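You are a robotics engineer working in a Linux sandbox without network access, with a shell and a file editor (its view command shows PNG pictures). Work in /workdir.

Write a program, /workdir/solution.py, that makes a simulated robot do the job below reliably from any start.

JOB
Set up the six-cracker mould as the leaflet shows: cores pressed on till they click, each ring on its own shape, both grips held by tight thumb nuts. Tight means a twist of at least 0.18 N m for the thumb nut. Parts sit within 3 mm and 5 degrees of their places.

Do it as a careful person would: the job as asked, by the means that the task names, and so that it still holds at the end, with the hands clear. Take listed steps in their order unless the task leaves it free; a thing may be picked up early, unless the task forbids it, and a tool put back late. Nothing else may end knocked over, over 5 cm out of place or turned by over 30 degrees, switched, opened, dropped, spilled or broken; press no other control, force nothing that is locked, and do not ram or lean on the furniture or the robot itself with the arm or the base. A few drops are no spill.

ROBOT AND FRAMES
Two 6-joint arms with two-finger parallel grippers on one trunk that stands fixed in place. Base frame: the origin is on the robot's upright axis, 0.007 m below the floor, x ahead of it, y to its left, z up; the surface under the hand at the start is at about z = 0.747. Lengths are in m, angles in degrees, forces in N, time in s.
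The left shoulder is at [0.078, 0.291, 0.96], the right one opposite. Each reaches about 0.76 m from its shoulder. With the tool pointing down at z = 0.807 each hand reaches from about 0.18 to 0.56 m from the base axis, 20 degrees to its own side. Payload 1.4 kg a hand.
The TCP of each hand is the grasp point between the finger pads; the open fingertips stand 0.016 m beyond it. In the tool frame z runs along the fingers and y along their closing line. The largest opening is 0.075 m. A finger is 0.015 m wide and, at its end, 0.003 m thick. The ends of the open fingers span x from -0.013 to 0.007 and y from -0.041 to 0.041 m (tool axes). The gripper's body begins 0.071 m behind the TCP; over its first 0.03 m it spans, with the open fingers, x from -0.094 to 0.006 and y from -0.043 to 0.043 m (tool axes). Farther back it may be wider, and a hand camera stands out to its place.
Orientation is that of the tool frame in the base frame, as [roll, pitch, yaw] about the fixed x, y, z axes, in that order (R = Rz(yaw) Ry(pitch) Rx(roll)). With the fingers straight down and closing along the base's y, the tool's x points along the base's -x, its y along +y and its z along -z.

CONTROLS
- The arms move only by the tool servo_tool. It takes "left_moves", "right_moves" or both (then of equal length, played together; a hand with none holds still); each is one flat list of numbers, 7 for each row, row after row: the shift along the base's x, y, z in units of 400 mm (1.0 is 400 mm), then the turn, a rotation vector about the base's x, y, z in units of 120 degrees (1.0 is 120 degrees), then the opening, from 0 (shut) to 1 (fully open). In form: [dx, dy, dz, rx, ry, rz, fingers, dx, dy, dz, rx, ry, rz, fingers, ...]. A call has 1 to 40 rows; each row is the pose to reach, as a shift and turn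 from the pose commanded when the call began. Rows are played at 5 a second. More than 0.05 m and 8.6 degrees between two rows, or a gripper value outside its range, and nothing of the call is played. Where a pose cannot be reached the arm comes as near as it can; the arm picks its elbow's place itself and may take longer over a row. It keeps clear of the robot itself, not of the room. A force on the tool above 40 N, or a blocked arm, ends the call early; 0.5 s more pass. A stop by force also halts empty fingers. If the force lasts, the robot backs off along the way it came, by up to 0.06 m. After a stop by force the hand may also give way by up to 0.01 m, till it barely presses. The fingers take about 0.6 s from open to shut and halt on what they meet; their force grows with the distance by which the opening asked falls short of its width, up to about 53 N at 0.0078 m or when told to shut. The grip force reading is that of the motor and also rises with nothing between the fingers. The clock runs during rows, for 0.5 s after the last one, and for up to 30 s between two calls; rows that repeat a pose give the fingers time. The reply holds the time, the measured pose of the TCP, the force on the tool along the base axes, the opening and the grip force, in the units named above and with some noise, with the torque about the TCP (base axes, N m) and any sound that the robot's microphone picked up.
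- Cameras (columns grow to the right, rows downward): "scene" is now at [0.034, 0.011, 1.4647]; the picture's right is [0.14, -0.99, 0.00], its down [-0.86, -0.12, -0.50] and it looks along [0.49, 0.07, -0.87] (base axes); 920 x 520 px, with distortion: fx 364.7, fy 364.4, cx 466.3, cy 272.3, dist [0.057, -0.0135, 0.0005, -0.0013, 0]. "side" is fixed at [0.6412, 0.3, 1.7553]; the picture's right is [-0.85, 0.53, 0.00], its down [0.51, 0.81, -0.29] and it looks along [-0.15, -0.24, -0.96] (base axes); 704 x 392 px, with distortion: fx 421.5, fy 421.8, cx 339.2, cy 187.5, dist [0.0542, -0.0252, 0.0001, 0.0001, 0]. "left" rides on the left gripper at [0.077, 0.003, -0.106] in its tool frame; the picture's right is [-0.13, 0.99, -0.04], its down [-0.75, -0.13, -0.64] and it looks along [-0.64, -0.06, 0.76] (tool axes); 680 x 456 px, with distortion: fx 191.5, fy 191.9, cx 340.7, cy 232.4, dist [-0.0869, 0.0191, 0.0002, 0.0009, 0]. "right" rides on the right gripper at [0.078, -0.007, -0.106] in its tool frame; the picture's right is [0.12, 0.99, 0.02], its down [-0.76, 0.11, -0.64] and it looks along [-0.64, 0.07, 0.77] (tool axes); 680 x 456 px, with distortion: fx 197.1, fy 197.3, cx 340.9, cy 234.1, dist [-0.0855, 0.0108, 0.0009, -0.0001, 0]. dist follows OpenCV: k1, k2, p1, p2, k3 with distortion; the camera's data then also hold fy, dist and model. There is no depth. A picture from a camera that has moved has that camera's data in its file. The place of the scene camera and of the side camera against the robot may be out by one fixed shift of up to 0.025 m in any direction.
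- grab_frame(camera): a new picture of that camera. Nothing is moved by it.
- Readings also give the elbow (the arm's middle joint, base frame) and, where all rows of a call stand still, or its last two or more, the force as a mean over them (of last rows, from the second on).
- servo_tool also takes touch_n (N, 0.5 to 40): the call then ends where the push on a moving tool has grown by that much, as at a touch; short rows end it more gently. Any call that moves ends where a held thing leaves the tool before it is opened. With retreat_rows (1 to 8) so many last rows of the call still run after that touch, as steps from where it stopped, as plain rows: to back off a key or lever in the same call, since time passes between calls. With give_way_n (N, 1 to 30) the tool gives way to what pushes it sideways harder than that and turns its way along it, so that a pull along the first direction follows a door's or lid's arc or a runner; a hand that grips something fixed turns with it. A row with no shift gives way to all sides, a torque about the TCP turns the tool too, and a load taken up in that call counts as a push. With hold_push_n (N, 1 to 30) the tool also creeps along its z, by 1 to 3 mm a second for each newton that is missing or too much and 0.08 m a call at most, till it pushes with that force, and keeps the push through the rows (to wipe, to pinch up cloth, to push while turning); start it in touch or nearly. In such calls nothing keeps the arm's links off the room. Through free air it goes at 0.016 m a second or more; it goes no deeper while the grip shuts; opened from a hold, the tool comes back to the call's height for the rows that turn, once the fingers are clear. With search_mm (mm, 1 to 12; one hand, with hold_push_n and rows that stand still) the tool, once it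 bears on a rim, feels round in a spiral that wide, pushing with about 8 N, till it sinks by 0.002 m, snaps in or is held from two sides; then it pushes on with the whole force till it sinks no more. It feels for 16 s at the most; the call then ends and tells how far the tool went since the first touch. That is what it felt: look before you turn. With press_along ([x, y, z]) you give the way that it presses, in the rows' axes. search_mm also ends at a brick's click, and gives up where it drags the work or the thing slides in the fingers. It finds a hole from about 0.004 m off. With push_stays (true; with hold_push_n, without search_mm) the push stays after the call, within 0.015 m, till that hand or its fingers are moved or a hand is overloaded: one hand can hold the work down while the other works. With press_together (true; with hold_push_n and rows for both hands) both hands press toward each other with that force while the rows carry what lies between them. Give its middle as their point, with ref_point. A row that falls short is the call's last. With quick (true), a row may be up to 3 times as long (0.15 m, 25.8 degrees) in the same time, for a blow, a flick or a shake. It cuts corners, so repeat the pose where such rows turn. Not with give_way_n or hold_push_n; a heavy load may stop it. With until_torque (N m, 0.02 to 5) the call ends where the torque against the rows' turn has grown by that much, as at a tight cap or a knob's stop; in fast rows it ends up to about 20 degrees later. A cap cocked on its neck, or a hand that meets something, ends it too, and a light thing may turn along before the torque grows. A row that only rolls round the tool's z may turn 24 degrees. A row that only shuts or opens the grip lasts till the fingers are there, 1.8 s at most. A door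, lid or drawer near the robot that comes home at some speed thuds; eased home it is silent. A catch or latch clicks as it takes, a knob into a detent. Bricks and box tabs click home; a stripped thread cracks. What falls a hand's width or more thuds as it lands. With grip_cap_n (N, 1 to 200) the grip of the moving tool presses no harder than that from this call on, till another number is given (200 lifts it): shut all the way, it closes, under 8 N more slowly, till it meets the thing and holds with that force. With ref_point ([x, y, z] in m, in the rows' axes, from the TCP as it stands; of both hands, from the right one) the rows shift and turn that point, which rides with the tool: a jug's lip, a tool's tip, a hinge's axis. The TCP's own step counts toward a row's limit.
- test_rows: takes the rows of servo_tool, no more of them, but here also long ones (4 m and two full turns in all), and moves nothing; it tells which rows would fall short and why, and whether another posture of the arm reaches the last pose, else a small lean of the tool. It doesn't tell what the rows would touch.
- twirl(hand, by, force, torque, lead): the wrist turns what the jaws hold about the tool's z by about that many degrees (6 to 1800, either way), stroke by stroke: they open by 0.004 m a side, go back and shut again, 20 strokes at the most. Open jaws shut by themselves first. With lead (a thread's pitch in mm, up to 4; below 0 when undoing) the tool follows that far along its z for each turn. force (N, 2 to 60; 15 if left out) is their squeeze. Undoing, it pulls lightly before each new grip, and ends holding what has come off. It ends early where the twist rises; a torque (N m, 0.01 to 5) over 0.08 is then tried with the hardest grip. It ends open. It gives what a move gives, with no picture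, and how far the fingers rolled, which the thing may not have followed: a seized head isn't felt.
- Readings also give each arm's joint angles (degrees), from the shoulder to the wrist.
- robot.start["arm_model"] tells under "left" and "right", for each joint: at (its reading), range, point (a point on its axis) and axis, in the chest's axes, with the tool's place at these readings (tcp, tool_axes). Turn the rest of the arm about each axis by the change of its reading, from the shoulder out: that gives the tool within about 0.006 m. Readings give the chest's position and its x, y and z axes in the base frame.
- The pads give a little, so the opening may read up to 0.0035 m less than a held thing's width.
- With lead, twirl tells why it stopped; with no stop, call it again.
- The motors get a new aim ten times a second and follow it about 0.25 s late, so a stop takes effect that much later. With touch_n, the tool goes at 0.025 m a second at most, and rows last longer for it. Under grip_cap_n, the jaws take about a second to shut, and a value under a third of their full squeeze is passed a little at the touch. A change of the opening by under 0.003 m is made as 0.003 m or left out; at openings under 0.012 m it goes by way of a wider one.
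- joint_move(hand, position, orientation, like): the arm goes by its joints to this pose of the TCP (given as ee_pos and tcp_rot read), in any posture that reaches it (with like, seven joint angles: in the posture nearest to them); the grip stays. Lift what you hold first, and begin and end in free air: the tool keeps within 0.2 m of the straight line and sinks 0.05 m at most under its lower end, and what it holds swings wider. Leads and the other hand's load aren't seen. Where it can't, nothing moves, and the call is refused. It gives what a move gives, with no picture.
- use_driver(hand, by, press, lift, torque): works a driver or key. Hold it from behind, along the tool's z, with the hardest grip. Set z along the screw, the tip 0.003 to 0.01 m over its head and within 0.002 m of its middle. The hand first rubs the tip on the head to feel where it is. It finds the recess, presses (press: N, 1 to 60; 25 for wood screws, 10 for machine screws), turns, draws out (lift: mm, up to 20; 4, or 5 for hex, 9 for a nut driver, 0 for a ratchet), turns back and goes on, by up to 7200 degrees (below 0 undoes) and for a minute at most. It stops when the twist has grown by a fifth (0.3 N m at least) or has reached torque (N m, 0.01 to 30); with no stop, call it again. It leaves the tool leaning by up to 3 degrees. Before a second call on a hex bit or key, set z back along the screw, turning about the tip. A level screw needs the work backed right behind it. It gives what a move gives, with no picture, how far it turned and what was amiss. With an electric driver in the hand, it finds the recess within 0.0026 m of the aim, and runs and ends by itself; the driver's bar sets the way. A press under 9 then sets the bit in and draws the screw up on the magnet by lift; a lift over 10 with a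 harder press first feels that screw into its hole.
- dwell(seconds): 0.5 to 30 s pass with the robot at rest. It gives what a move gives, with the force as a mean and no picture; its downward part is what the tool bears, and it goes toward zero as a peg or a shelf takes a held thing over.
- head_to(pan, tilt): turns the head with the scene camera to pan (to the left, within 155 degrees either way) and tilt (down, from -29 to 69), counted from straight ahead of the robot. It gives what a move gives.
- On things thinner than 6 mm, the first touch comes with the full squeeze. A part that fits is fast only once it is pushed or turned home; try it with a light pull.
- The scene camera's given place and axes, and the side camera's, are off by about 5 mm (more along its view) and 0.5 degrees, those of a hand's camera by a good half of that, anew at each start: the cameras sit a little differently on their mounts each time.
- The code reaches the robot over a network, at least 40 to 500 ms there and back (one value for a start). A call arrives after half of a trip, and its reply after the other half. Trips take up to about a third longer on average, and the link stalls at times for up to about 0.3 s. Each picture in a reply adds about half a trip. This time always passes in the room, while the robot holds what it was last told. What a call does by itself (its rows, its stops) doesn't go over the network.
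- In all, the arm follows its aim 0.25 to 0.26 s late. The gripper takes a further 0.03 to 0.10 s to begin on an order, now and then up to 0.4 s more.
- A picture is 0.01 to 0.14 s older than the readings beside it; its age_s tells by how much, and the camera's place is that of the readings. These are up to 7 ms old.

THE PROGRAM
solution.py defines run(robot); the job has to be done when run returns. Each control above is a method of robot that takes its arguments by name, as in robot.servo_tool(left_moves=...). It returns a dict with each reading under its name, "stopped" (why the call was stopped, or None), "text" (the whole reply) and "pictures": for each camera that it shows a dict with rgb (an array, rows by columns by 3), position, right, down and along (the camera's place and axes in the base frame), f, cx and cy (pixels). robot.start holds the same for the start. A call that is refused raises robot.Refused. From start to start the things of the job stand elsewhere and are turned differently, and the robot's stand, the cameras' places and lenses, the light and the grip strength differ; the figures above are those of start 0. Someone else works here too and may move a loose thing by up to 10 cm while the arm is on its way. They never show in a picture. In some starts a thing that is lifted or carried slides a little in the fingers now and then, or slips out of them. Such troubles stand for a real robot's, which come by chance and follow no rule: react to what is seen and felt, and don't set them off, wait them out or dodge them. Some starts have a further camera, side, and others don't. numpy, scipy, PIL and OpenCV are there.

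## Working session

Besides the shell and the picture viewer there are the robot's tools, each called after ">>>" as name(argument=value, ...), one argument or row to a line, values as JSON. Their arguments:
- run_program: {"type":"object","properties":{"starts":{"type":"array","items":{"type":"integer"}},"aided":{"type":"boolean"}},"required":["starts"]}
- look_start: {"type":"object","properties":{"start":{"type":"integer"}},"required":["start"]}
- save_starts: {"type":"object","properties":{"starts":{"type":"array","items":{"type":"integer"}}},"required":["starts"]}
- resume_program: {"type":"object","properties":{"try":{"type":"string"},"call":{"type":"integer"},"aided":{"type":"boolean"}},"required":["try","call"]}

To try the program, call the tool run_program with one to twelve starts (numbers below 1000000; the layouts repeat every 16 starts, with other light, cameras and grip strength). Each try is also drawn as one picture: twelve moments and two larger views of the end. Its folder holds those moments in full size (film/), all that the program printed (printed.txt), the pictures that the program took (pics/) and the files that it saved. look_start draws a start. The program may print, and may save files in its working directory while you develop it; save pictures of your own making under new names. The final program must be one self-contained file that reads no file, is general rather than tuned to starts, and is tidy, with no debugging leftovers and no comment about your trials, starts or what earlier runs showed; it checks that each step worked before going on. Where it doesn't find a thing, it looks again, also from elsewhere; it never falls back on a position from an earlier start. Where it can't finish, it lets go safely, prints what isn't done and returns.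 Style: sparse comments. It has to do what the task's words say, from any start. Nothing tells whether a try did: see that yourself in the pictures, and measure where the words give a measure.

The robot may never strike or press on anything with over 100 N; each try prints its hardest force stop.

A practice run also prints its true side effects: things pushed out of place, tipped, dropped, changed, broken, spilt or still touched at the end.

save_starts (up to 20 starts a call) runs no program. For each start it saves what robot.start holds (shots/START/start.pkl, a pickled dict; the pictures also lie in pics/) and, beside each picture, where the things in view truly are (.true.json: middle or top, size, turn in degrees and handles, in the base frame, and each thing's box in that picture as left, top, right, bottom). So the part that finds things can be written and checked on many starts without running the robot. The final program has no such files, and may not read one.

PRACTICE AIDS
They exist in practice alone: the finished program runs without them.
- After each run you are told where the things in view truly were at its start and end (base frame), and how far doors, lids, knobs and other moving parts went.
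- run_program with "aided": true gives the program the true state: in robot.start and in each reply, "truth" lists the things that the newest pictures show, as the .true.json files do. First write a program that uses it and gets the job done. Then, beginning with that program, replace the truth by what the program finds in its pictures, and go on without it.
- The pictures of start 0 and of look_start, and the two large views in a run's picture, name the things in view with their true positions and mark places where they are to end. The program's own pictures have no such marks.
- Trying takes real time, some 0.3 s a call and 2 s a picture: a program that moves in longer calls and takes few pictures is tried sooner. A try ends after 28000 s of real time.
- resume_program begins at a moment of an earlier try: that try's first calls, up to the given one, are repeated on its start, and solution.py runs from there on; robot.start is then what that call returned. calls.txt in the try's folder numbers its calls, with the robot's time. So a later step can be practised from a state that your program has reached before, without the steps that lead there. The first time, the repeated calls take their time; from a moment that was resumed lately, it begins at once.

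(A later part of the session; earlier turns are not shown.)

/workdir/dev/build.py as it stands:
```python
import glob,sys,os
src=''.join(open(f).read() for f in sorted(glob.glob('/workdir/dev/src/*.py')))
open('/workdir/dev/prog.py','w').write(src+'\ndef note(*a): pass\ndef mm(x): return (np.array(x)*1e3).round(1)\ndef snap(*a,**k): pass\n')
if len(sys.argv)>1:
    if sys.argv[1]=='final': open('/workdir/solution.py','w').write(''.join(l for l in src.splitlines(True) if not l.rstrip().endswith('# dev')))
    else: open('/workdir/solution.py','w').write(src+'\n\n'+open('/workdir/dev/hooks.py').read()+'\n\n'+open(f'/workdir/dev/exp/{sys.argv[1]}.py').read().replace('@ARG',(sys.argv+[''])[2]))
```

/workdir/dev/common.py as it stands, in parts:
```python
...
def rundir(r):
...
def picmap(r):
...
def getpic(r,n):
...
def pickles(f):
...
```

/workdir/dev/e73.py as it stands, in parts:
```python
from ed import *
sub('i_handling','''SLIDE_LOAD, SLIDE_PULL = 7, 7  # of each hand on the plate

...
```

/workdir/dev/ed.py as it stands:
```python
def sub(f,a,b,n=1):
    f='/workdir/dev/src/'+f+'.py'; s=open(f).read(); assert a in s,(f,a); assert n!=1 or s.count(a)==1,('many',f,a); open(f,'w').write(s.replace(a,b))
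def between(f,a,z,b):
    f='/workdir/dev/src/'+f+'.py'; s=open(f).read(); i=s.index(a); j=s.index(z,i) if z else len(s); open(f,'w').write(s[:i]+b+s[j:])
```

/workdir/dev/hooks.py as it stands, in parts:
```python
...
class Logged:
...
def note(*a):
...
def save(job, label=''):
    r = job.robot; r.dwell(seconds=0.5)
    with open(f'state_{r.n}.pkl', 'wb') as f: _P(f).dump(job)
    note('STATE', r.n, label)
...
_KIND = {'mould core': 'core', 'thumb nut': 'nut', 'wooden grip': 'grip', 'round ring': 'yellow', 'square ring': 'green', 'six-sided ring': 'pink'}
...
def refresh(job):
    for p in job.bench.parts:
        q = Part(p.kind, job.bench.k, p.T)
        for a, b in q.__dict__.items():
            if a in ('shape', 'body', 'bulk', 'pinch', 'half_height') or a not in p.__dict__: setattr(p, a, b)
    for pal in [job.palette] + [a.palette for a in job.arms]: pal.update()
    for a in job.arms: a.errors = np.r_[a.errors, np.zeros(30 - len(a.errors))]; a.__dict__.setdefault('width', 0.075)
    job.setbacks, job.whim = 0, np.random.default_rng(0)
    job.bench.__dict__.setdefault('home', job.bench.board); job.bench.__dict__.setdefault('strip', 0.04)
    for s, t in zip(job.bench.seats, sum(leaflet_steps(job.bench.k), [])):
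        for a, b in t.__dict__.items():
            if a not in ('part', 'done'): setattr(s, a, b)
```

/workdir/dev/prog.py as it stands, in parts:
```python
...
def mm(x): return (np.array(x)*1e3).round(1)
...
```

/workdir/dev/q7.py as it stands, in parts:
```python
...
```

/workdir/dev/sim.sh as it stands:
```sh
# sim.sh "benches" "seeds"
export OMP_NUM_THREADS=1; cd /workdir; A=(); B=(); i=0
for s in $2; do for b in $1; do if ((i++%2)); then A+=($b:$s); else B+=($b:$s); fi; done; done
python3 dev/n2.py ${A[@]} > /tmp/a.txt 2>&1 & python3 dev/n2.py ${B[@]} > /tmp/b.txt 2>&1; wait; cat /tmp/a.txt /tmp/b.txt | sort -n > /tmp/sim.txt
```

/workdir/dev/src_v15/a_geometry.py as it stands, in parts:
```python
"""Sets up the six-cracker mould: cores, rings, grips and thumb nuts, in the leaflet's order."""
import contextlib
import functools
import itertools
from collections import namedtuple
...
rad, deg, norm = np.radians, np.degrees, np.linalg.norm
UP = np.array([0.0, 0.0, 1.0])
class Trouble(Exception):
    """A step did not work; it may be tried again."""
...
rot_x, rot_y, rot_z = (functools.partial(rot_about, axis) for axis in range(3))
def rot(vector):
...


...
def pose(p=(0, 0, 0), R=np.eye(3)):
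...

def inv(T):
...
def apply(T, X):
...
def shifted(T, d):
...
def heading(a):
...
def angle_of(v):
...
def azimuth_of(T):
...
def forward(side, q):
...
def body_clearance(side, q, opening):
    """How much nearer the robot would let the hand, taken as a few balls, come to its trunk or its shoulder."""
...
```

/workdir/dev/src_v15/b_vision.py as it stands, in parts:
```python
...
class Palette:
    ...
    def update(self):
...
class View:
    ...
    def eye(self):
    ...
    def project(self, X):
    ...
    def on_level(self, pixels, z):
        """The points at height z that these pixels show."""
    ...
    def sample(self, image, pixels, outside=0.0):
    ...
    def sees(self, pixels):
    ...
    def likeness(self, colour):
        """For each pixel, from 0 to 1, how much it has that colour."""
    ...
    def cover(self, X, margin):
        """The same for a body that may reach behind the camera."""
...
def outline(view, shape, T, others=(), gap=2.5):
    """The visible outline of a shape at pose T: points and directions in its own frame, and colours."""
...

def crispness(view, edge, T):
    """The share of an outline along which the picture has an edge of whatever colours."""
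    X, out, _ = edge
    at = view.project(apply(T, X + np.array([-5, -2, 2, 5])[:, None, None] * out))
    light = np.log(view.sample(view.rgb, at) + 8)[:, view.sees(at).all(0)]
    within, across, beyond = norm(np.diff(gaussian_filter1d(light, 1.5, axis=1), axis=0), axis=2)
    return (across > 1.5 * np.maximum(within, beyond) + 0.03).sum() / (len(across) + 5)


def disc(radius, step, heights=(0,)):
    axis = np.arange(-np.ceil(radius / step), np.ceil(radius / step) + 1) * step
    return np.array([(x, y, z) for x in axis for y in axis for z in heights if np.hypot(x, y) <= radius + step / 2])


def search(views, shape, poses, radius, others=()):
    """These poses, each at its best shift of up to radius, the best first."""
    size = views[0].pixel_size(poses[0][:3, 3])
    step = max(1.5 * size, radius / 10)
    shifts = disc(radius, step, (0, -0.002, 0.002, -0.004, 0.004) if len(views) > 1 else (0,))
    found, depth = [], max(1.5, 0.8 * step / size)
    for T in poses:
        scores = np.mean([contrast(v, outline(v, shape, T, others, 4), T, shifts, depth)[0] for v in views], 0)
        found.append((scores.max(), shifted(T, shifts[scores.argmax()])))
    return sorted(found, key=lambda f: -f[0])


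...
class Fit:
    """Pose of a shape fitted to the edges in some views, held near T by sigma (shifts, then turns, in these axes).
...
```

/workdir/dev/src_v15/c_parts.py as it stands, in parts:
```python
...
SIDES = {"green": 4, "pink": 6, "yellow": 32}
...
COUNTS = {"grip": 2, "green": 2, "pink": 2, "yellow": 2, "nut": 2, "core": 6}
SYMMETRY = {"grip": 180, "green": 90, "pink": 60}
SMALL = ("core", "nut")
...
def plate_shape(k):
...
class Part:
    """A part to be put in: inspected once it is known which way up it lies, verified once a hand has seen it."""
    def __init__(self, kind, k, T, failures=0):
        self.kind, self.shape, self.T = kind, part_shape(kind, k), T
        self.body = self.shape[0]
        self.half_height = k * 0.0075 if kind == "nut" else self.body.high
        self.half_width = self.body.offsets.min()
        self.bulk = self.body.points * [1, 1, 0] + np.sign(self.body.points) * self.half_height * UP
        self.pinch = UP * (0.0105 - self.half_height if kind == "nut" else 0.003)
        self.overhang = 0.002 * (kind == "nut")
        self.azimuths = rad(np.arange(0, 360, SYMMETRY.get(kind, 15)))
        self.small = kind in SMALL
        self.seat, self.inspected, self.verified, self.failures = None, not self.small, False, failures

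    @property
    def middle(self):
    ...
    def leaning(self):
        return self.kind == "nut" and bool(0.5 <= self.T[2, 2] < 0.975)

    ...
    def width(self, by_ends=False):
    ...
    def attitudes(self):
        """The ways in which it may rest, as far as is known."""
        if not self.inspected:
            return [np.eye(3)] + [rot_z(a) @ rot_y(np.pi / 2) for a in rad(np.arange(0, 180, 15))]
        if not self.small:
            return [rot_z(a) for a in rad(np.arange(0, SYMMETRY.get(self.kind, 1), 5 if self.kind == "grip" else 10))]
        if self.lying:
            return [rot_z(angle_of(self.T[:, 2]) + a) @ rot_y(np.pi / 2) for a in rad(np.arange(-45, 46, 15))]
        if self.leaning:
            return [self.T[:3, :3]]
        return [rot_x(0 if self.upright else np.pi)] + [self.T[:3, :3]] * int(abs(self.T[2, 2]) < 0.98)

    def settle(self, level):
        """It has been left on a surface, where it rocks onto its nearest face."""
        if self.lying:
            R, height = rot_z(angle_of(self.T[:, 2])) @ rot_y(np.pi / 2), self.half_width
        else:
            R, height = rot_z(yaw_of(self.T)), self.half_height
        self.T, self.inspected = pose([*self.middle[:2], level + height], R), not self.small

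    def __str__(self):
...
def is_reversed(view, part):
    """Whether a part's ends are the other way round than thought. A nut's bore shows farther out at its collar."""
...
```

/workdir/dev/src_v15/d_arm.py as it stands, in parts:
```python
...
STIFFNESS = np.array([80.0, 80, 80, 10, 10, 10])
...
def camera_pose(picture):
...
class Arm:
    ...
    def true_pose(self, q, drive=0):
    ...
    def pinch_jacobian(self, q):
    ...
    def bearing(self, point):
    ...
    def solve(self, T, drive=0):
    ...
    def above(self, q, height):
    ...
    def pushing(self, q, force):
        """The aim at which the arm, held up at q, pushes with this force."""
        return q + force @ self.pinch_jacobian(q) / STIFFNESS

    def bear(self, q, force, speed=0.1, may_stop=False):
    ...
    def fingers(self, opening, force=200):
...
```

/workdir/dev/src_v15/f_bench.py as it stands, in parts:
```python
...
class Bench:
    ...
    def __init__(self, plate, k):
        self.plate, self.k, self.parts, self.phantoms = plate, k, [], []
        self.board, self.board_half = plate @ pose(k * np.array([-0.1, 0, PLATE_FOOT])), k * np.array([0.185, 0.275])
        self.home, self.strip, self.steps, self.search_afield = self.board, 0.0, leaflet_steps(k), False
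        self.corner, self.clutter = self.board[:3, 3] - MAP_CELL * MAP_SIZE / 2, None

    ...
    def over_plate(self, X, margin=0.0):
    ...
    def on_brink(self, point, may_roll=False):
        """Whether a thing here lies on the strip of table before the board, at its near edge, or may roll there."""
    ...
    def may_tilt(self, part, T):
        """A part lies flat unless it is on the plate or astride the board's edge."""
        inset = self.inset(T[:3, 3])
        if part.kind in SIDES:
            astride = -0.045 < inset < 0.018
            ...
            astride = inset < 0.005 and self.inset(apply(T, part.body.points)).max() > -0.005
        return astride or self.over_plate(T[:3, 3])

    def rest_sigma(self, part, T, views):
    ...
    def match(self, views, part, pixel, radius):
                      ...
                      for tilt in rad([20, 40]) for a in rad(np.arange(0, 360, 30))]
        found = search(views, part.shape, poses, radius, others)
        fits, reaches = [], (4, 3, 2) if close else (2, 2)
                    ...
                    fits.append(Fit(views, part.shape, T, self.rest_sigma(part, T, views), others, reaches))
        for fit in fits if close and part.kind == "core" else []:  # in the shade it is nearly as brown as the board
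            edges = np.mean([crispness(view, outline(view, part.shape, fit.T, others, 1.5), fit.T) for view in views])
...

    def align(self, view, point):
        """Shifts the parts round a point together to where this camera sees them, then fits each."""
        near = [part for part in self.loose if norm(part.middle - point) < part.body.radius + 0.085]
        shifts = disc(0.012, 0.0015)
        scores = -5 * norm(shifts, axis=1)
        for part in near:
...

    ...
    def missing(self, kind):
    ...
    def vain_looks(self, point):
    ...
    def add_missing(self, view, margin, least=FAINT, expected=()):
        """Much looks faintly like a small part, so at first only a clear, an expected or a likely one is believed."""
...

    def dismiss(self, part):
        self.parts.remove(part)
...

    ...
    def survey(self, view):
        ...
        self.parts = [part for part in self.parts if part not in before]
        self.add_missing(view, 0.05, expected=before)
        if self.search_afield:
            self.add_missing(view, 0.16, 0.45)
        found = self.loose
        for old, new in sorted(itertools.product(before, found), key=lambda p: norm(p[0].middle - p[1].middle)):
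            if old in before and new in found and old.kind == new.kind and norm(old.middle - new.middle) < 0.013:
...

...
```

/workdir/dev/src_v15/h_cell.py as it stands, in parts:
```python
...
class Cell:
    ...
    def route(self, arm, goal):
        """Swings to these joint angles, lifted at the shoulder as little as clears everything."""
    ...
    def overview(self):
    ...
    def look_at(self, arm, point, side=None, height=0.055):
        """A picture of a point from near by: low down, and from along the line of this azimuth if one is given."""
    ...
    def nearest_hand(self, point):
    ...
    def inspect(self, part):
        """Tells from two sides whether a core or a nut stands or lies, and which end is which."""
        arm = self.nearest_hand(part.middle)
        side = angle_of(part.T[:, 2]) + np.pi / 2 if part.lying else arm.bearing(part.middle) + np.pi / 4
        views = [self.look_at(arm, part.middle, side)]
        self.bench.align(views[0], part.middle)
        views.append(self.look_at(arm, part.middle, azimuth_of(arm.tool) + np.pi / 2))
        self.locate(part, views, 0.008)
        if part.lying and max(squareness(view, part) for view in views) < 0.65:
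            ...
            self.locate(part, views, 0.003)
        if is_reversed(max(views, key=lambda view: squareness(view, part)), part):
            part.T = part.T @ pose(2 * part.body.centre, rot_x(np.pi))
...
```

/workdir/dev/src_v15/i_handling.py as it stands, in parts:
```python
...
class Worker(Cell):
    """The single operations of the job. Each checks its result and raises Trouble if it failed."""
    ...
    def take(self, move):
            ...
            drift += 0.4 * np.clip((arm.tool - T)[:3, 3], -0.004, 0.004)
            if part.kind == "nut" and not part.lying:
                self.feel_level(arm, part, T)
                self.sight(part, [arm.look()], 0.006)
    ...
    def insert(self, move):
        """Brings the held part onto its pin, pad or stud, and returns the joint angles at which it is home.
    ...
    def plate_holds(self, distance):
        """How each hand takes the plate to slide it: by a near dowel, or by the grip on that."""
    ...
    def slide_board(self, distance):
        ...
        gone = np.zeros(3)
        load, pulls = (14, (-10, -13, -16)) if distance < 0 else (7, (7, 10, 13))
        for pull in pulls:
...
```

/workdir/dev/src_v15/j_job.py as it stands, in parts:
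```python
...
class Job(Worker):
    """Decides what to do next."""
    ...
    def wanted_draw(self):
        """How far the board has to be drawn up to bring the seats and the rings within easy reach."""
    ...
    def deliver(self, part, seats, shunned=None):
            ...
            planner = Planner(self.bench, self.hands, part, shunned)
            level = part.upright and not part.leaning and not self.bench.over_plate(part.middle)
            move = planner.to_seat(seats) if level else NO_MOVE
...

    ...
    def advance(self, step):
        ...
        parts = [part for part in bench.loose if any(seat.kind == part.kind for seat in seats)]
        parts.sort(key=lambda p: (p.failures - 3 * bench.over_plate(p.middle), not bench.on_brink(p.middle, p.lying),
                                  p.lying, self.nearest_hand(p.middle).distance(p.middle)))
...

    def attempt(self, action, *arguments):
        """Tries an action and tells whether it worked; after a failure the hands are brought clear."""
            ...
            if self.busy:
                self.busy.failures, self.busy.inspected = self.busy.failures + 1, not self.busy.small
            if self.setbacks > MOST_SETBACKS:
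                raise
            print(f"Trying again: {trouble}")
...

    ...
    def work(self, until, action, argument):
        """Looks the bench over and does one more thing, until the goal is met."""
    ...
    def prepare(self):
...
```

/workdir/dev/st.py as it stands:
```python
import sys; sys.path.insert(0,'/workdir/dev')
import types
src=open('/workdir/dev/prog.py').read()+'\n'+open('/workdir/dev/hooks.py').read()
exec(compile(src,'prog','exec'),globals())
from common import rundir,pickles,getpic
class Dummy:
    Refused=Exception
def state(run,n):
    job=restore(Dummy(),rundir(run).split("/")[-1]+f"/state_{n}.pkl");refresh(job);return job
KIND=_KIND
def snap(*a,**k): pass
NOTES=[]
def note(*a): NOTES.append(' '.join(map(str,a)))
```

```bash
cd /workdir && python3 - <<'EOF'
import sys; sys.path.insert(0,'/workdir/dev')
from st import *
from common import picmap
M=picmap('52_157');T=[]
for n in [k for k in M if 172<k<215 and 'scene' not in M[k]]+[362,571]:
    p=getpic('52_157',n);a=camera_pose(p);print(n,p['cam'],mm(a[:3,3]),end=' | ')
print([ (k,M[k][-9:]) for k in M if 165<k<225 or 565<k<590 or 655<k<670])
def scene(n): return cv2.resize(getpic('52_157',max(k for k in M if k<n and 'scene' in M[k]))['rgb'][190:390,310:610,::-1],(340,228))
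for n in (182,571,662): T.append(np.vstack([scene(n),cv2.resize(getpic('52_157',n)['rgb'][...,::-1],(340,228),interpolation=cv2.INTER_AREA)]))
cv2.imwrite('dev/t.png',np.hstack(T))
EOF
sed -n 178,196p runs/052_start157/calls.txt | tr '\n' ';'; grep -n "def body_clearance" -A22 dev/src/a_geometry.py; grep -n "^JOINT_M\|^TRUNK" dev/src/*.py
```

```text
178 left [387.4 -94.4 861.9] | 182 right [ 353.  -415.4  850. ] | 200 left [345.4 -85.1 865.6] | 204 right [ 307.  -405.5  861. ] | 362 right [ 362.3 -359.3  830.9] | 571 right [538.  -37.1 861.3] | [(169, 'right.png'), (176, 'scene.png'), (178, '_left.png'), (182, 'right.png'), (198, 'scene.png'), (200, '_left.png'), (204, 'right.png'), (220, 'scene.png'), (222, 'right.png'), (224, 'right.png'), (567, 'right.png'), (569, 'scene.png'), (571, 'right.png'), (575, 'scene.png'), (577, 'right.png'), (581, 'scene.png'), (583, '_left.png'), (586, '_left.png'), (589, '_left.png'), (658, 'right.png'), (660, 'scene.png'), (662, '_left.png'), (666, 'scene.png'), (668, 'right.png')]
178 328.8 s grab_frame;179 330.9 s servo_tool;180 332.5 s servo_tool;181 335.9 s servo_tool;182 336.1 s grab_frame;183 338.3 s servo_tool;184 339.8 s servo_tool;185 344.6 s servo_tool;186 345.9 s dwell;187 347.0 s joint_move;188 348.1 s servo_tool;189 349.7 s servo_tool;190 351.3 s servo_tool;191 352.6 s dwell;192 353.7 s joint_move;193 354.8 s servo_tool;194 356.5 s servo_tool;195 358.1 s servo_tool;196 362.9 s servo_tool;138:def body_clearance(side, q, opening):
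139-    """How much nearer the robot would let the hand, taken as a few balls, come to its trunk or its shoulder."""
140-    balls = np.array([(x, s * y, z, r) for s in (-1, 1) for x, y, z, r in (
141-        (0.084, 0.007, -0.137, 0.024), (-0.008, 0.004 + opening / 2, -0.027, 0.036),
142-        (-0.071, 0, -0.08, 0.046), (-0.011, 0.029, -0.088, 0.033))])
143-    X = apply(forward(side, q), balls[:, :3])
144-    trunk, off = np.maximum(abs(X) - TRUNK_CORNER - [0.017, 0.02, 0.037], 0), X - arm_root(side)
145-    shoulder = np.hypot(np.maximum(norm(off[..., :2], axis=-1) - 0.049, 0), np.maximum(off[..., 2] - 0.063, 0))
146-    return (np.minimum(norm(trunk, axis=-1), shoulder) - balls[:, 3]).min(-1)
147-
148-
149-def inverse(side, T):
150-    """Elbow-up joint angles for one or many tool poses; NaN where a pose is too far."""
151-    x, y, z = np.moveaxis(T[..., :3, 3] - T[..., :3, :3] @ TOOL - arm_root(side), -1, 0)
152-    base = np.arctan2(y, x)
153-    c, s = np.cos(base)[..., None], np.sin(base)[..., None]
154-    ahead, across = c * T[..., 0, :3] + s * T[..., 1, :3], c * T[..., 1, :3] - s * T[..., 0, :3]
155-    pitch = np.arctan2(ahead[..., 2], T[..., 2, 2]) % (2 * np.pi)
156-    r, z = np.hypot(x, y) - 0.02 - WRIST * np.sin(pitch), z - WRIST * np.cos(pitch)
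157-    fore = norm(FOREARM)
158-    c = (r * r + z * z - UPPER_ARM ** 2 - fore ** 2) / (2 * UPPER_ARM * fore)
159-    bend = np.arccos(np.where(abs(c) <= 1, c, np.nan))
160-    shoulder = np.arctan2(r, z) - np.arctan2(fore * np.sin(bend), UPPER_ARM + fore * c)
dev/src/a_geometry.py:101:JOINT_MIN = rad([-120, -45, 24, -87, -87, -117])
dev/src/a_geometry.py:102:JOINT_MAX = rad([120, 115, 160, 87, 87, 117])
dev/src/a_geometry.py:105:TRUNK_CORNER = np.array([0.135, 0.402, 0.834])
```

View /workdir/dev/t.png

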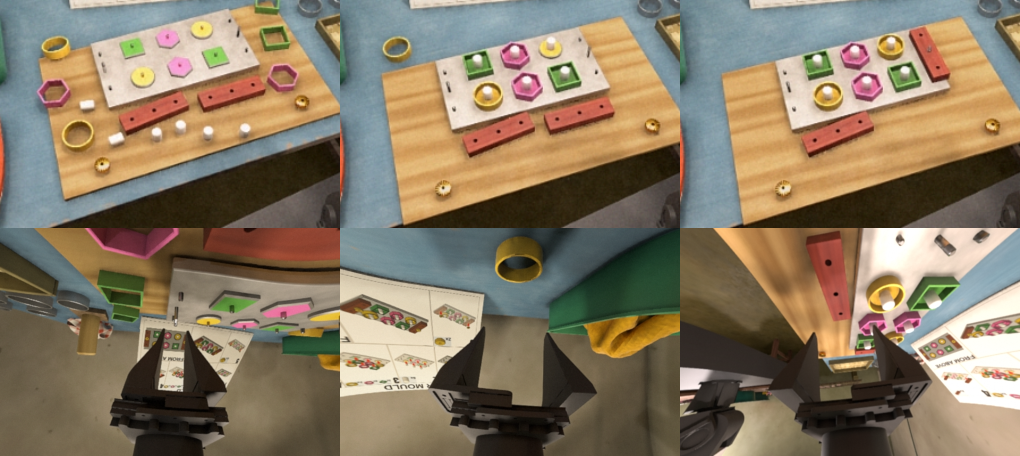

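```bash
cd /workdir; python3 dev/build.py full "{'limit':7000,'troubles':8}"
```

```text
(no output)
```

```bash
cd /workdir && python3 dev/build.py full "{'limit':420,'troubles':2}"
```

```text
(no output)
```

>>> run_program(
  starts=[157],
  aided=true,
)

```text
start 157: the program ran to its end; ended at 333 s after 181 calls; force stops 0; side effects: gm plate is still touched; picture: runs/053_start157/film.png
truly, at the start (base frame, m): round ring middle [0.697, -0.031, 0.762], turned -116.0 degrees; six-sided ring middle [0.565, -0.003, 0.765], turned -139.0 degrees; square ring middle [0.509, -0.493, 0.765], turned 164.0 degrees; round ring middle [0.45, -0.021, 0.765], turned 164.0 degrees; six-sided ring middle [0.407, -0.451, 0.765], turned 161.0 degrees; square ring middle [0.613, -0.535, 0.765], turned -32.0 degrees; wooden grip middle [0.438, -0.173, 0.765], turned -88.0 degrees; wooden grip middle [0.415, -0.333, 0.765], turned 86.0 degrees; mould core middle [0.372, -0.127, 0.764], turned -30.0 degrees; mould core middle [0.3, -0.17, 0.755], turned 177.0 degrees; mould core middle [0.352, -0.249, 0.769], turned -17.0 degrees; mould core middle [0.36, -0.292, 0.764], turned -12.0 degrees; mould core middle [0.328, -0.315, 0.769], turned -10.0 degrees; mould core middle [0.325, -0.427, 0.764], turned -46.0 degrees; thumb nut middle [0.374, -0.044, 0.763], turned 67.0 degrees; thumb nut middle [0.34, -0.454, 0.763], turned -7.0 degrees
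truly, at the end (base frame, m): round ring middle [0.612, -0.005, 0.765], turned -117.0 degrees; six-sided ring middle [0.525, 0.003, 0.765], turned -139.0 degrees; square ring middle [0.469, -0.487, 0.765], turned 164.0 degrees; round ring middle [0.41, -0.015, 0.765], turned 164.0 degrees; six-sided ring middle [0.368, -0.445, 0.765], turned 161.0 degrees; square ring middle [0.573, -0.529, 0.765], turned -32.0 degrees; wooden grip middle [0.398, -0.165, 0.765], turned -89.0 degrees; wooden grip middle [0.375, -0.327, 0.765], turned 86.0 degrees; mould core middle [0.348, -0.152, 0.769], turned 116.0 degrees; mould core middle [0.344, -0.199, 0.769], turned 42.0 degrees; mould core middle [0.312, -0.243, 0.769], turned -17.0 degrees; mould core middle [0.375, -0.076, 0.764], turned 0.0 degrees; mould core middle [0.288, -0.31, 0.769], turned -9.0 degrees; mould core middle [0.472, -0.051, 0.764], turned -20.0 degrees; thumb nut middle [0.334, -0.038, 0.763], turned 67.0 degrees; thumb nut middle [0.301, -0.449, 0.763], turned -7.0 degrees
Trying again: a move fell short
lution.py", line 2479, in call
    if _time.time() - s._t0 > s.limit: raise RuntimeError('time limit')
                                       ^^^^^^^^^^^^^^^^^^^^^^^^^^^^^^^^
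RuntimeError: time limit
```

```bash
cd /workdir && cp dev/final_v15.py solution.py; grep -E "slide|gone|TROUBLE|at plate|STATE|^k " runs/053_start157/notes.txt | cut -c1-150 | tail -22; python3 - <<'EOF'
import sys; sys.path.insert(0,'/workdir/dev')
from common import *
for n,name,k,r in pickles(rundir('53_157')+'/log.pkl'):
    if 'out of reach' in r.get('text',''): print(n,len(k['left_moves'])//7,r['text'][:420],r['left_joint angles'],r['right_joint angles'])
EOF
```

```text
k 1.043 draw 0.060 board [165.9 282.4] strip 39.0
STATE 61 0 0 0 0
STATE 84 0 0 0 0
STATE 106 0 0 0 0
STATE 128 0 0 0 0
STATE 150 0 0 0 0
STATE 172 0 0 0 0
  at plate [-1.  -0.3 -0.1]
slide -60.0 left 45.0 5.9 board [ 486.3 -261.5]
  at plate [0.  2.1 0.9]
slide -60.0 right 45.0 5.9 board [ 486.3 -261.5]
TROUBLE 181 a move fell short ['draw_board', 'slide_board', 'servo']
    self.slide_board(bench.drawn - draw)
  File "solution.py", line 2268, in slide_board
181 22 t: 332.6
left_ee_pos: [0.4602, -0.1177, 0.7915]
left_tcp_rot: [-174.6, 45.2, 178.0]
left_contact_force: [12.9, -4.4, 10.4]
left_torque: [0.1, -0.11, -0.04]
left_finger_gap: 0.0059
left_gripper_force: 54.7
left_joint angles: [51.8, 55.4, 0.0, 74.6, 13.2, 118.6, 37.8]
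left_elbow: [0.2072, 0.1138, 1.1099]
right_ee_pos: [0.4343, -0.4123, 0.7914]
right_tcp_rot: [-179.2, 45.3, 172.0]
right_contact_force: [12.5, -0.6, 9.4]
 [51.8, 55.4, 0.0, 74.6, 13.2, 118.6, 37.8] [-18.8, 21.7, 0.0, 139.9, -26.5, 83.2, -7.6]
```

```bash
cd /workdir && cat > dev/x5.py <<'EOF'
from st import *
L=pickles(rundir('53_157')+'/log.pkl')
print(L[181][3]['text'][560:])
job=state('53_157',172);B=job.bench;way=B.plate[:3,0]
for arm,T,o,w in job.plate_holds(-.06):
    for load,pull in((7,-7),(14,-10)):
        for s in(0,-.06):
            q0=arm.solve(shifted(T,s*way));q=arm.pushing(q0,pull*way-load*UP)
            print(arm.name,load,s,deg(q0).round(),deg(q).round(),mm(body_clearance(arm.side,q,0)),mm(forward(arm.side,q)[:3,3]))
EOF
python3 dev/x5.py
```

```text
83.2, -7.6]
right_elbow: [0.171, -0.338, 1.205]
right hand out of reach, approached as far as the arm can: row 21 (row 21: the arm would meet the robot's body; short by 0.004 m and 0.0 degrees)
left joints allow a turn about the tool's z of: [160.0, -80.0]
right joints allow a turn about the tool's z of: [130.0, 0.0]
chest position: [0.0, -0.0, 0.9601]
chest axes: [[1.0, 0.0, -0.0002], [0.0, 1.0, -0.0001], [0.0002, 0.0001, 1.0]]
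head pan, tilt: [-24.5, 55.1]
left 7 0 [48. 64. 56. 21. 28. 34.] [50. 68. 59. 32. 22. 34.] 129.5 [447.8 -95.3 730.2]
left 7 -0.06 [53. 54. 76. 13. 31. 38.] [54. 57. 79. 23. 24. 38.] 72.0 [391.3 -87.5 737.8]
left 14 0 [48. 64. 56. 21. 28. 34.] [51. 71. 61. 39. 19. 34.] 96.6 [398.5 -62.9 686. ]
left 14 -0.06 [53. 54. 76. 13. 31. 38.] [55. 60. 81. 30. 21. 38.] 41.7 [346.2 -54.1 699.3]
right 7 0 [-17.  28. 127. -22.  -7.  -6.] [-17.  31. 131.  -9.  -5.  -6.] 92.5 [ 405.7 -396.4  738.6]
right 7 -0.06 [-19.  19. 142. -28.  -9.  -8.] [-20.  22. 145. -14.  -7.  -8.] 33.9 [ 347.7 -389.1  745. ]
right 14 0 [-17.  28. 127. -22.  -7.  -6.] [-17.  33. 133.   1.  -4.  -6.] 50.9 [ 340.6 -379.9  712.1]
right 14 -0.06 [-19.  19. 142. -28.  -9.  -8.] [-20.  24. 148.  -5.  -6.  -8.] -6.2 [ 285.4 -371.   723. ]
```

```bash
cd /workdir && cat > dev/e74.py <<'EOF'
from ed import *
sub('d_arm','''        """The aim at which the arm, held up at q, pushes with this force."""
        return q + force @ self.pinch_jacobian(q) / STIFFNESS
''','''        """The aim at which the arm, held up at q, pushes with this force; with less, if that aim is in its body."""
        aims = q + np.linspace(1, 0.3, 15)[:, None] * (force @ self.pinch_jacobian(q) / STIFFNESS)
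        return aims[(body_clearance(self.side, aims, self.gap) > 0.004).argmax()]
''')
sub('i_handling','(14, (-10, -13, -16))','(12, (-9, -12, -15))')
EOF
python3 dev/e74.py && python3 dev/build.py && python3 dev/x5.py | tail -2; python3 - <<'EOF'
import sys; sys.path.insert(0,'/workdir/dev')
from common import *
L=pickles(rundir('47_184')+'/log.pkl');T=L[5][3]['truth'];print([t for t in T if 'nut' in t['name']][0]);print([t for t in T if 'core' in t['name']][0])
EOF
sed -n '/^COLOURS/,/^def contrast/p' dev/src/b_vision.py
```

```text
right 14 0 [-17.  28. 127. -22.  -7.  -6.] [-17.  33. 133.   1.  -4.  -6.] 50.9 [ 340.6 -379.9  712.1]
right 14 -0.06 [-19.  19. 142. -28.  -9.  -8.] [-20.  24. 147.  -9.  -6.  -8.] 8.3 [ 308.9 -377.7  729.2]
{'name': 'thumb nut', 'centre': [0.427, 0.056, 0.754], 'size': [0.025, 0.025, 0.015], 'yaw': -147.0, 'tilt': 42, 'foot_top_z': [0.738, 0.771]}
{'name': 'mould core', 'centre': [0.421, -0.003, 0.753], 'size': [0.017, 0.017, 0.025], 'yaw': -99.0, 'tilt': 90, 'foot_top_z': [0.744, 0.762]}
COLOURS = {
    "white": [(0.0, 0.0), (0.02, 0.06)],
    "board": [(0.22, 0.45), (0.28, 0.62)],
    "table": [(-0.30, -0.25), (-0.35, -0.60)],
    "green": [(-0.35, 0.25), (-0.55, 0.65)],
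    "pink": [(0.45, -0.05), (1.00, -0.10)],
    "yellow": [(0.12, 1.00), (0.30, 1.50)],
    "brown": [(0.62, 0.45), (0.85, 0.75)],
}
GROUNDS = ("white", "board", "table")
CHROMA_STEP, CHROMA_BINS = 0.025, 160
GAMMA = 1.3
SWELL = 4.0


def chroma(rgb, white):
    L = np.log(rgb / white + 8)
    return np.stack([L[..., 0] - L[..., 1], (L[..., 0] + L[..., 1]) / 2 - L[..., 2]], -1)


class Palette:
    """What the colours of the job look like to one camera."""

    def __init__(self):
        self.white = np.ones(3, np.float32)
        self.colours = {name: np.array(ends) for name, ends in COLOURS.items()}
        self.update()

    def update(self):
        axis = (np.arange(CHROMA_BINS) - CHROMA_BINS / 2 + 0.5) * CHROMA_STEP
        grid = np.stack(np.meshgrid(axis, axis, indexing="ij"), -1)
        far = {}
        for name, shades in self.colours.items():
            for a, b in zip(shades, shades[1:]):
                t = np.clip((grid - a) @ (b - a) / ((b - a) @ (b - a) + 1e-9), 0, 1)
                off = (grid - a - t[..., None] * (b - a)) * [1.4, 1]
                far[name] = np.minimum(far.get(name, np.inf), norm(off, axis=-1))
        self.tables = {}
        for name, own in far.items():
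            other = np.min([d * (1 if n in GROUNDS else 2) for n, d in far.items() if n != name], 0)
            likeness = 0.5 + 1.2 * (other - own) / (other + own + 1e-6)
            self.tables[name] = np.clip(likeness, 0, 1).astype(np.float32).ravel()
        # White in the shade takes on much of the colour round it.
        hues = [shades.mean(0) for name, shades in self.colours.items() if name != "white"]
        tinge = np.max([grid @ hue / norm(hue) ** 2 for hue in hues], 0)
        self.tables["white"] = np.clip(1.3 - 1.2 * tinge, 0, 1).astype(np.float32).ravel()


class View:
    """A picture and the pose of its camera. Pixels that the robot itself hides are blind."""

    def __init__(self, picture, T, palette):
        self.rgb = np.asarray(picture["rgb"], np.float32)
        self.T, self.palette = T, palette
        self.focal = np.array([picture["f"], picture.get("fy", picture["f"])])
        self.middle = np.array([picture["cx"], picture["cy"]])
        self.dist = np.array(picture.get("dist", np.zeros(5)), float)
        self.blind = np.zeros(self.rgb.shape[:2], np.float32)
        self.maps, self.bins = {}, None

    @property
    def eye(self):
        return self.T[:3, 3]

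    def project(self, X):
        c = (X - self.eye) @ self.T[:3, :3]
        depth = np.maximum(c[..., 2], 1e-4)
        x, y = c[..., 0] / depth, c[..., 1] / depth
        k1, k2, p1, p2, k3 = self.dist
        r = np.minimum(x * x + y * y, 6.0)
        g = 1 + r * (k1 + r * (k2 + r * k3))
        u = np.stack([x * g + 2 * p1 * x * y + p2 * (r + 2 * x * x), y * g + 2 * p2 * x * y + p1 * (r + 2 * y * y)], -1)
        far_out = 9 * u / norm(u + 1e-9, axis=-1, keepdims=True)
        return np.where((r < 6)[..., None], u, far_out) * self.focal + self.middle

    def on_level(self, pixels, z):
        """The points at height z that these pixels show."""
        u = (np.array(pixels, float).reshape(-1, 1, 2) - self.middle) / self.focal
        rays = np.c_[cv2.undistortPoints(u, np.eye(3), self.dist)[:, 0], np.ones(len(u))] @ self.T[:3, :3].T
        return self.eye + rays * ((z - self.eye[2]) / np.minimum(rays[:, 2], -0.02))[:, None]

    def pixel_size(self, point):
        return norm(point - self.eye) / self.focal[0]

    def sample(self, image, pixels, outside=0.0):
        if not pixels.size:
            return np.zeros(pixels.shape[:-1] + image.shape[2:], np.float32)
        grid = pixels.astype(np.float32).reshape(-1, pixels.shape[-2], 2)
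        values = cv2.remap(image, grid, None, cv2.INTER_LINEAR, borderValue=outside)
        return values.reshape(pixels.shape[:-1] + image.shape[2:])

    def sees(self, pixels):
        return self.sample(self.blind, pixels, 1.0) < 0.01

    def likeness(self, colour):
        """For each pixel, from 0 to 1, how much it has that colour."""
        if self.bins is None:
            cell = np.clip(chroma(self.rgb, self.palette.white) / CHROMA_STEP + CHROMA_BINS / 2, 0, CHROMA_BINS - 1)
            self.bins = cell[..., 0].astype(int) * CHROMA_BINS + cell[..., 1].astype(int)
        if colour not in self.maps:
            self.maps[colour] = self.palette.tables[colour][self.bins]
            if colour == "white":
                self.maps[colour] *= np.clip(self.rgb[..., 1] / 20 - 1, 0, 1)
        return self.maps[colour]

    def repaint(self):
        self.maps, self.bins = {}, None

    def mask(self, X, margin):
        """The pixels that a convex body ahead of the camera covers."""
        hull = cv2.convexHull(self.project(X).round().astype(np.int32))
        image = cv2.fillConvexPoly(np.zeros(self.blind.shape, np.uint8), hull, 1)
        return cv2.polylines(image, [hull], True, 1, 2 * margin) > 0

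    def cover(self, X, margin):
        """The same for a body that may reach behind the camera."""
        def ahead(points):
            local = (points - self.eye) @ self.T[:3, :3]
            return points[2.3 * local[:, 2] > norm(local[:, :2], axis=1)]

        if len(ahead(X)) < len(X):
            X = ahead(np.linspace(X[:, None], X[None], 9).reshape(-1, 3))
        return self.mask(X, margin) if len(X) >= 3 else np.zeros(self.blind.shape, bool)

    def hide(self, X, margin):
        self.blind[self.cover(X, margin)] = 1

    def blobs(self, colour, least):
        count, _, stats, centres = cv2.connectedComponentsWithStats(
            ((self.likeness(colour) > 0.5) & (self.blind == 0)).astype(np.uint8))
        keep = [i for i in range(1, count) if stats[i, cv2.CC_STAT_AREA] >= least]
        return centres[keep], stats[keep, cv2.CC_STAT_AREA]


# ---------------------------------------------------------------- fitting shapes to pictures

def outline(view, shape, T, others=(), gap=2.5):
    """The visible outline of a shape at pose T: points and directions in its own frame, and colours."""
    eye = apply(inv(T), view.eye)
    parts = []
    for prism in shape:
        size = view.pixel_size(apply(T, prism.centre))
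        X, out = prism.silhouette(eye, max(gap * size, min(prism.radius / 12, 0.006)))
        if prism.wall:
            keep = np.isinf(prism.hit(eye, X + 1.5 * size * out))
            X, out = X[keep], out[keep]
        parts.append((X, out * size, np.full(len(X), prism.colour, object), np.full(len(X), id(prism))))
    X, out, colours, owners = (np.concatenate(p) for p in zip(*parts))
    world = apply(T, X - out)
    sight = world - view.eye
    keep = np.ones(len(X), bool)
    for other, place in [(shape, T), *others]:
        local, local_eye = apply(inv(place), world), apply(inv(place), view.eye)
        for prism in other:
            aside = norm(np.cross(apply(place, prism.centre) - view.eye, sight), axis=1)
            near = (aside < prism.radius * norm(sight, axis=1)) & (owners != id(prism))
            if near.any():
                keep[near] &= prism.hit(local_eye, local[near]) > 1
    return X[keep], out[keep], colours[keep]


def contrast(view, edge, T, shifts=np.zeros((1, 3)), depth=1.5):
```

```bash
cd /workdir && cp -r dev/src dev/src_v16 && cat > dev/e75.py <<'EOF'
from ed import *
between('b_vision','def crispness(','def disc(','''def crispness(view, edge, T, shifts=np.zeros((1, 3))):
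    """For each shift, the share of an outline along which the picture has an edge of whatever colours."""
    X, out, _ = edge
    at = view.project(apply(T, X + np.array([-5, -2, 2, 5])[:, None, None, None] * out) + shifts[:, None])
    light, seen = np.log(view.sample(view.rgb, at) + 8), view.sees(at).all(0)
    within, across, beyond = norm(np.diff(gaussian_filter1d(light, 1.5, axis=2), axis=0), axis=3)
    return (seen & (across > 1.5 * np.maximum(within, beyond) + 0.03)).sum(1) / (seen.sum(1) + 5)


''')
sub('b_vision','''def search(views, shape, poses, radius, others=()):
    """These poses, each at its best shift of up to radius, the best first."""''','''def search(views, shape, poses, radius, others=(), faint=False):
    """These poses, each at its best shift of up to radius, the best first. faint: the ground is of the same colour."""''')
sub('b_vision','''        found.append((scores.max()''','''        if faint:
            edges = np.mean([crispness(v, outline(v, shape, T, others), T, shifts) for v in views], 0)
            scores = 0.3 * scores + 0.7 * edges
        found.append((scores.max()''')
sub('c_parts','''        self.seat, self.inspected, self.verified, self.failures = None, not self.small, False, failures
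''','''        self.seat, self.inspected, self.verified, self.failures = None, not self.small, False, failures
        self.guesses = []  # how it may lie, if it has fallen on other things
''')
sub('c_parts','''        return self.kind == "nut" and bool(0.5 <= self.T[2, 2] < 0.975)''','''        return bool((self.kind == "nut" or self.guesses) and 0.5 <= self.T[2, 2] < 0.975)''')
sub('c_parts','''        if not self.inspected:
            return [np.eye(3)]''','''        if self.inspected and (self.leaning or self.guesses):
            return [self.T[:3, :3]]
        if not self.inspected:
            return [np.eye(3)]''')
sub('c_parts','''        if self.leaning:
            return [self.T[:3, :3]]
        return [rot_x''','''        return [rot_x''')
sub('c_parts','''    def settle(self, level):''','''    def tumbles(self):
        """The ways in which it may have come to rest on other things."""
        tilts = [(0, 0), *itertools.product(rad([15, 32, 55, 90]), rad(np.arange(0, 360, 30)))]
        yaws = rad(np.arange(0, SYMMETRY.get(self.kind, 1), 7.5 if self.kind == "grip" else 15))
        return [rot_z(yaw) @ rot(tilt * heading(way)) for tilt, way in tilts for yaw in yaws]

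    def settle(self, level):''')
sub('c_parts','''        self.T, self.inspected = pose([*self.middle[:2], level + height], R), not self.small
''','''        self.T, self.inspected, self.guesses = pose([*self.middle[:2], level + height], R), not self.small, []
''')
sub('f_bench','''        self.corner, self.clutter = self.board''','''        self.lost, self.backdrop = None, None
        self.corner, self.clutter = self.board''')
sub('f_bench','''        return astride or self.over_plate(T[:3, 3])
''','''        return bool(astride or part.guesses or self.over_plate(T[:3, 3]))
''')
between('f_bench','''        found = search(views, part.shape, poses, radius, others)''','''        for fit in fits if close''','''        stray = bool(part.guesses) and not part.inspected
        faint = bool(part.guesses) and part.kind == "core"
        found = search(views, part.shape, part.guesses if stray else poses, radius, others, faint)
        fits, reaches = [], (8, 6) * (stray and not faint) + ((4, 3, 2) if close else (2, 2))
        for lying in (False, True):
            for score, T in [f for f in found if (abs(f[1][2, 2]) < 0.5) == lying][:3 if leaning or stray else 1]:
                if score > (0.12 if part.verified else 0.2):
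                    fits.append(Fit(views, part.shape, T, self.rest_sigma(part, T, views), others, reaches))
''')
sub('f_bench','''    def dismiss(self, part):''','''    def find_stray(self, view):
        """The lost part, if something of its colour has turned up on the plate since the backdrop was taken."""
        part = Part(self.lost, self.k, None)
        change = cv2.blur(np.log((view.rgb + 8) / (self.backdrop + 8)), (3, 3))
        fresh = (norm(change - np.median(change, (0, 1)), axis=2) > 0.12) & (view.likeness(part.body.colour) > 0.5)
        for other in self.parts:
            if other.kind == part.kind:
                fresh &= ~view.cover(other.points, 1)
        labels = cv2.connectedComponents(cv2.dilate(fresh.astype(np.uint8), np.ones((3, 3))))[1] * fresh
        areas = np.bincount(labels[view.cover(apply(self.plate, plate_shape(self.k)[0].points), 0)], minlength=2)
        if areas[1:].max() < 20:
            return None
        view, blob = copy.copy(view), labels == 1 + areas[1:].argmax()
        view.maps = {part.body.colour: blob.astype(np.float32)}
        middle = view.on_level(np.argwhere(blob).mean(0)[::-1], self.plate[2, 3] + 0.01)[0]
        found = search([view], part.shape, [pose(middle, R) for R in part.tumbles()], 0.4 * part.body.radius)[:50]
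        part.T, part.inspected, part.failures = found[0][1], False, self.vain_looks(found[0][1][:3, 3])
        part.guesses = [pose(view.on_level(view.project(T[:3, 3]), self.plate[2, 3] + height)[0], T[:3, :3])
                        for _, T in found for height in np.arange(-0.007, 0.04, 0.01)]
        note('stray', part, mm(part.middle), 'area', blob.sum(), 'score %.2f' % found[0][0])  # dev
        return part if part.failures < 3 else None

    def dismiss(self, part):''')
sub('f_bench','''        self.add_missing(view, 0.05, expected=before)
''','''        stray = self.lost and self.missing(self.lost) and self.find_stray(view)
        if stray:
            self.parts.append(stray)
        else:
            self.lost, self.backdrop = None, view.rgb
        self.add_missing(view, 0.05, expected=before)
''')
sub('f_bench','''        found = self.loose
''','''        found = [part for part in self.loose if part is not stray]
''')
sub('f_bench','''        near = [part for part in self.loose if norm(part.middle - point) < part.body.radius + 0.085]
''','''        near = [part for part in self.loose if norm(part.middle - point) < part.body.radius + 0.085]
        near = [part for part in near if not part.guesses]
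''')
sub('h_cell','''        """Tells from two sides whether a core or a nut stands or lies, and which end is which."""
        arm = self.nearest_hand(part.middle)
        side = angle_of(part.T[:, 2]) + np.pi / 2 if part.lying else arm.bearing(part.middle) + np.pi / 4
        views = [self.look_at(arm, part.middle, side)]
        self.bench.align(views[0], part.middle)
        views.append(self.look_at(arm, part.middle, azimuth_of(arm.tool) + np.pi / 2))
''','''        """Tells from two sides whether a part stands, leans or lies, and which end is which."""
        arm, height = self.nearest_hand(part.middle), max(0.055, part.body.radius + 0.035)
        side = angle_of(part.T[:, 2]) + np.pi / 2 if part.lying else arm.bearing(part.middle) + np.pi / 4
        views = [self.look_at(arm, part.middle, side, height)]
        self.bench.align(views[0], part.middle)
        views.append(self.look_at(arm, part.middle, azimuth_of(arm.tool) + np.pi / 2, height))
''')
sub('h_cell','''        if is_reversed(max(''','''        if part.small and is_reversed(max(''')
sub('j_job','''            level = part.upright and not part.leaning and not self.bench.over_plate(part.middle)''','''            level = part.upright and not (part.leaning or part.guesses or self.bench.over_plate(part.middle))''')
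sub('j_job','''                self.busy.failures, self.busy.inspected = self.busy.failures + 1, not self.busy.small
''','''                self.busy.failures, self.busy.inspected = self.busy.failures + 1, not self.busy.small
                self.bench.lost = self.bench.lost or self.busy.kind
''')
sub('j_job','''(p.failures - 3 * bench.over_plate(p.middle), not bench.on_brink(p.middle, p.lying),''','''(p.failures - 3 * bool(p.guesses), not bench.on_brink(p.middle, p.lying),''')
sub('a_geometry','import contextlib\n','import contextlib\nimport copy\n')
sub('i_handling','if part.kind == "nut" and not part.lying:\n                self.feel','if part.kind == "nut" and not (part.lying or part.guesses):\n                self.feel')
EOF
python3 dev/e75.py && sed -i "s|^    job.setbacks, job.whim = 0, np.random.default_rng(0)|&\n    job.arms[1].twin, job.arms[0].twin = job.arms; job.bench.__dict__.setdefault('lost', None)|" dev/hooks.py && cat > dev/exp/drops.py <<'EOF'
def run(robot):
    robot = Logged(robot, pics=True); t0 = _time.time(); start = int(_os.getcwd().split('start')[-1]); opt = eval("""@ARG""")
    robot.limit = opt.get('limit', 1e9); globals()['MOST_SETBACKS'] = 99; rng = np.random.default_rng(start); left = dict(opt.get(start, opt['drops'])); real = Worker.insert; case = {}
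    def truth(kind): return [t for t in robot.truth if _KIND.get(t['name']) == kind]
    def insert(job, move):
        arm, part, B = move.arm, move.part, job.bench; key = 'ring' if part.kind in SIDES else part.kind
        todo = sum(not s.part for st in B.steps if move.seat in st for s in st)
        if rng.random() >= left.get(key, 0) / todo: return real(job, move)
        left[key] -= 1; goal = arm.above(arm.solve(move.place), move.seat.clear + 0.03); qs = np.linspace(arm.q, goal, 60)
        ok = [q for q in qs if B.over_plate((arm.true_pose(q) @ arm.hold)[:3, 3], 0.6 * part.half_width)]
        job.route(arm, ok[rng.integers(len(ok))]); arm.fingers(min(part.width() + 0.02, 0.075)); case.clear(); case.update(kind=part.kind, at=part.middle, fresh=True, n=0)
        raise Trouble('dropped on purpose')
    Worker.insert = insert
    def step(job, seats):
        B = job.bench
        if case.pop('fresh', 0):
            save(job, 'DROP'); job.overview(); known = [p for p in B.parts if p.kind == case['kind'] and norm(p.middle - case['at']) > 0.01]
            t = max(truth(case['kind']), key=lambda t: min([1] + [norm(p.middle - t['centre']) for p in known] + [norm(np.array(x) - t['centre']) for x in given])); c = np.array(t['centre']); case['c'] = c
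            note('DROP', robot.n, case['kind'], mm(c), 'on plate', mm(apply(inv(B.plate), c)), 'tilt', t['tilt']); arm = job.nearest_hand(c)
            if c[2] > 0.7:
                for a in (45, 135): job.attempt(job.look_at, arm, c, arm.bearing(c) + rad(a), max(0.055, Part(case['kind'], 1, None).body.radius + 0.035))
        job.attempt(job.survey); save(job, ' '.join(str(int(sum(s.done for s in st))) for st in B.steps))
        if job.attempt(job.advance, seats): job.setbacks = 0
        elif job.setbacks > 4 and 'c' in case and not case.get('fresh'):
            note('GIVEN UP', robot.n, case['kind']); given.append(case['c']); COUNTS[case['kind']] -= 1; B.lost, job.setbacks, B.search_afield = None, 0, False
            B.parts = [p for p in B.parts if p.seat]; free = [s for s in B.seats if s.kind == case['kind'] and not s.part]
            s = min(free, key=lambda s: norm((B.plate @ s.place)[:3, 3] - case['c'])); [st.remove(s) for st in B.steps if s in st and case['kind'] in SMALL]; case.clear()
            if not s.small: raise RuntimeError('given up')
        if case.get('fresh'): job.setbacks = 0
        if job.setbacks > 6: raise RuntimeError('stuck')
    given = []
    try:
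        with contextlib.redirect_stdout(open('out.txt', 'w')):
            job = Job(robot); job.prepare(); B, draw = job.bench, job.wanted_draw()
            if len(job.hands) > 1: job.work(lambda: B.drawn > draw - 0.028, job.draw_board, draw)
            for seats in B.steps:
                while not all(s.finished for s in seats) and (sum(left.values()) or any(not s.part for s in seats) and (B.lost or case.get('fresh'))): step(job, seats)
    except Exception: note(_tb.format_exc()); print(_tb.format_exc()[-100:])
    note('END calls', robot.n, 'real %.0f' % (_time.time() - t0))
EOF
sed -i "s|^    with open(f'state_{r.n}.pkl', 'wb') as f: _P(f).dump(job)|    B = job.bench; keep = B.backdrop; B.backdrop = None if keep is None else keep.astype(np.uint8)\n&\n    B.backdrop = keep|; s|job.bench.__dict__.setdefault('lost', None)|&; b = job.bench.__dict__.get('backdrop'); job.bench.backdrop = None if b is None else b.astype(np.float32)|" dev/hooks.py
python3 dev/build.py drops "{'limit':4500,'drops':{'core':2,'ring':3,'grip':2,'nut':3},201:{'ring':2,'grip':3,'nut':4},202:{'grip':3,'nut':4},203:{'grip':2,'nut':4},204:{'core':5,'ring':4}}" && bash dev/sim.sh "164 165" "1"; cut -c1-150 /tmp/sim.txt; python3 dev/w5.py | cut -c1-120
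```

```text
164:1 ok 8s  c4 c4 c3 c5 c3 y3 t20/154 t15/154
165:1 ok 7s  c3 c2 c2 slide-125 c6 c2 t15/154 t25/126 slide121
46_152 108 true 42 |  tilt 43 merit 0.79 axis -166.0 h 10.0 inset -13.3 | [ 0.1  0.4 -0.5] tilt 42 merit 0.43 | plan 0.8
46_168 108 true 42 |  tilt 45 merit 0.75 axis -168.0 h 10.2 inset -13.0 | [ 0.2 -0.3 -0.5] tilt 47 merit 0.69 | plan 0.9
46_184 108 true 42 |  tilt 46 merit 0.81 axis -169.0 h 10.1 inset -13.3 | [ 0.4 -0.6 -0.9] tilt 50 merit 0.56 | plan 0.9
46_152 217 true 18 |  tilt 15 merit 0.69 axis 175.0 h 9.5 inset -13.1 | [-0.2 -0.6 -0.7] tilt 12 merit 0.50 | plan 0.7 l
41_120 133 true 0 | ] tilt 4 merit 0.66 axis -55.0 h 6.7 inset -19.1 | [ 0.4 -0.2 -0.3] tilt 2 merit 0.61 | plan 0.3 lef
```

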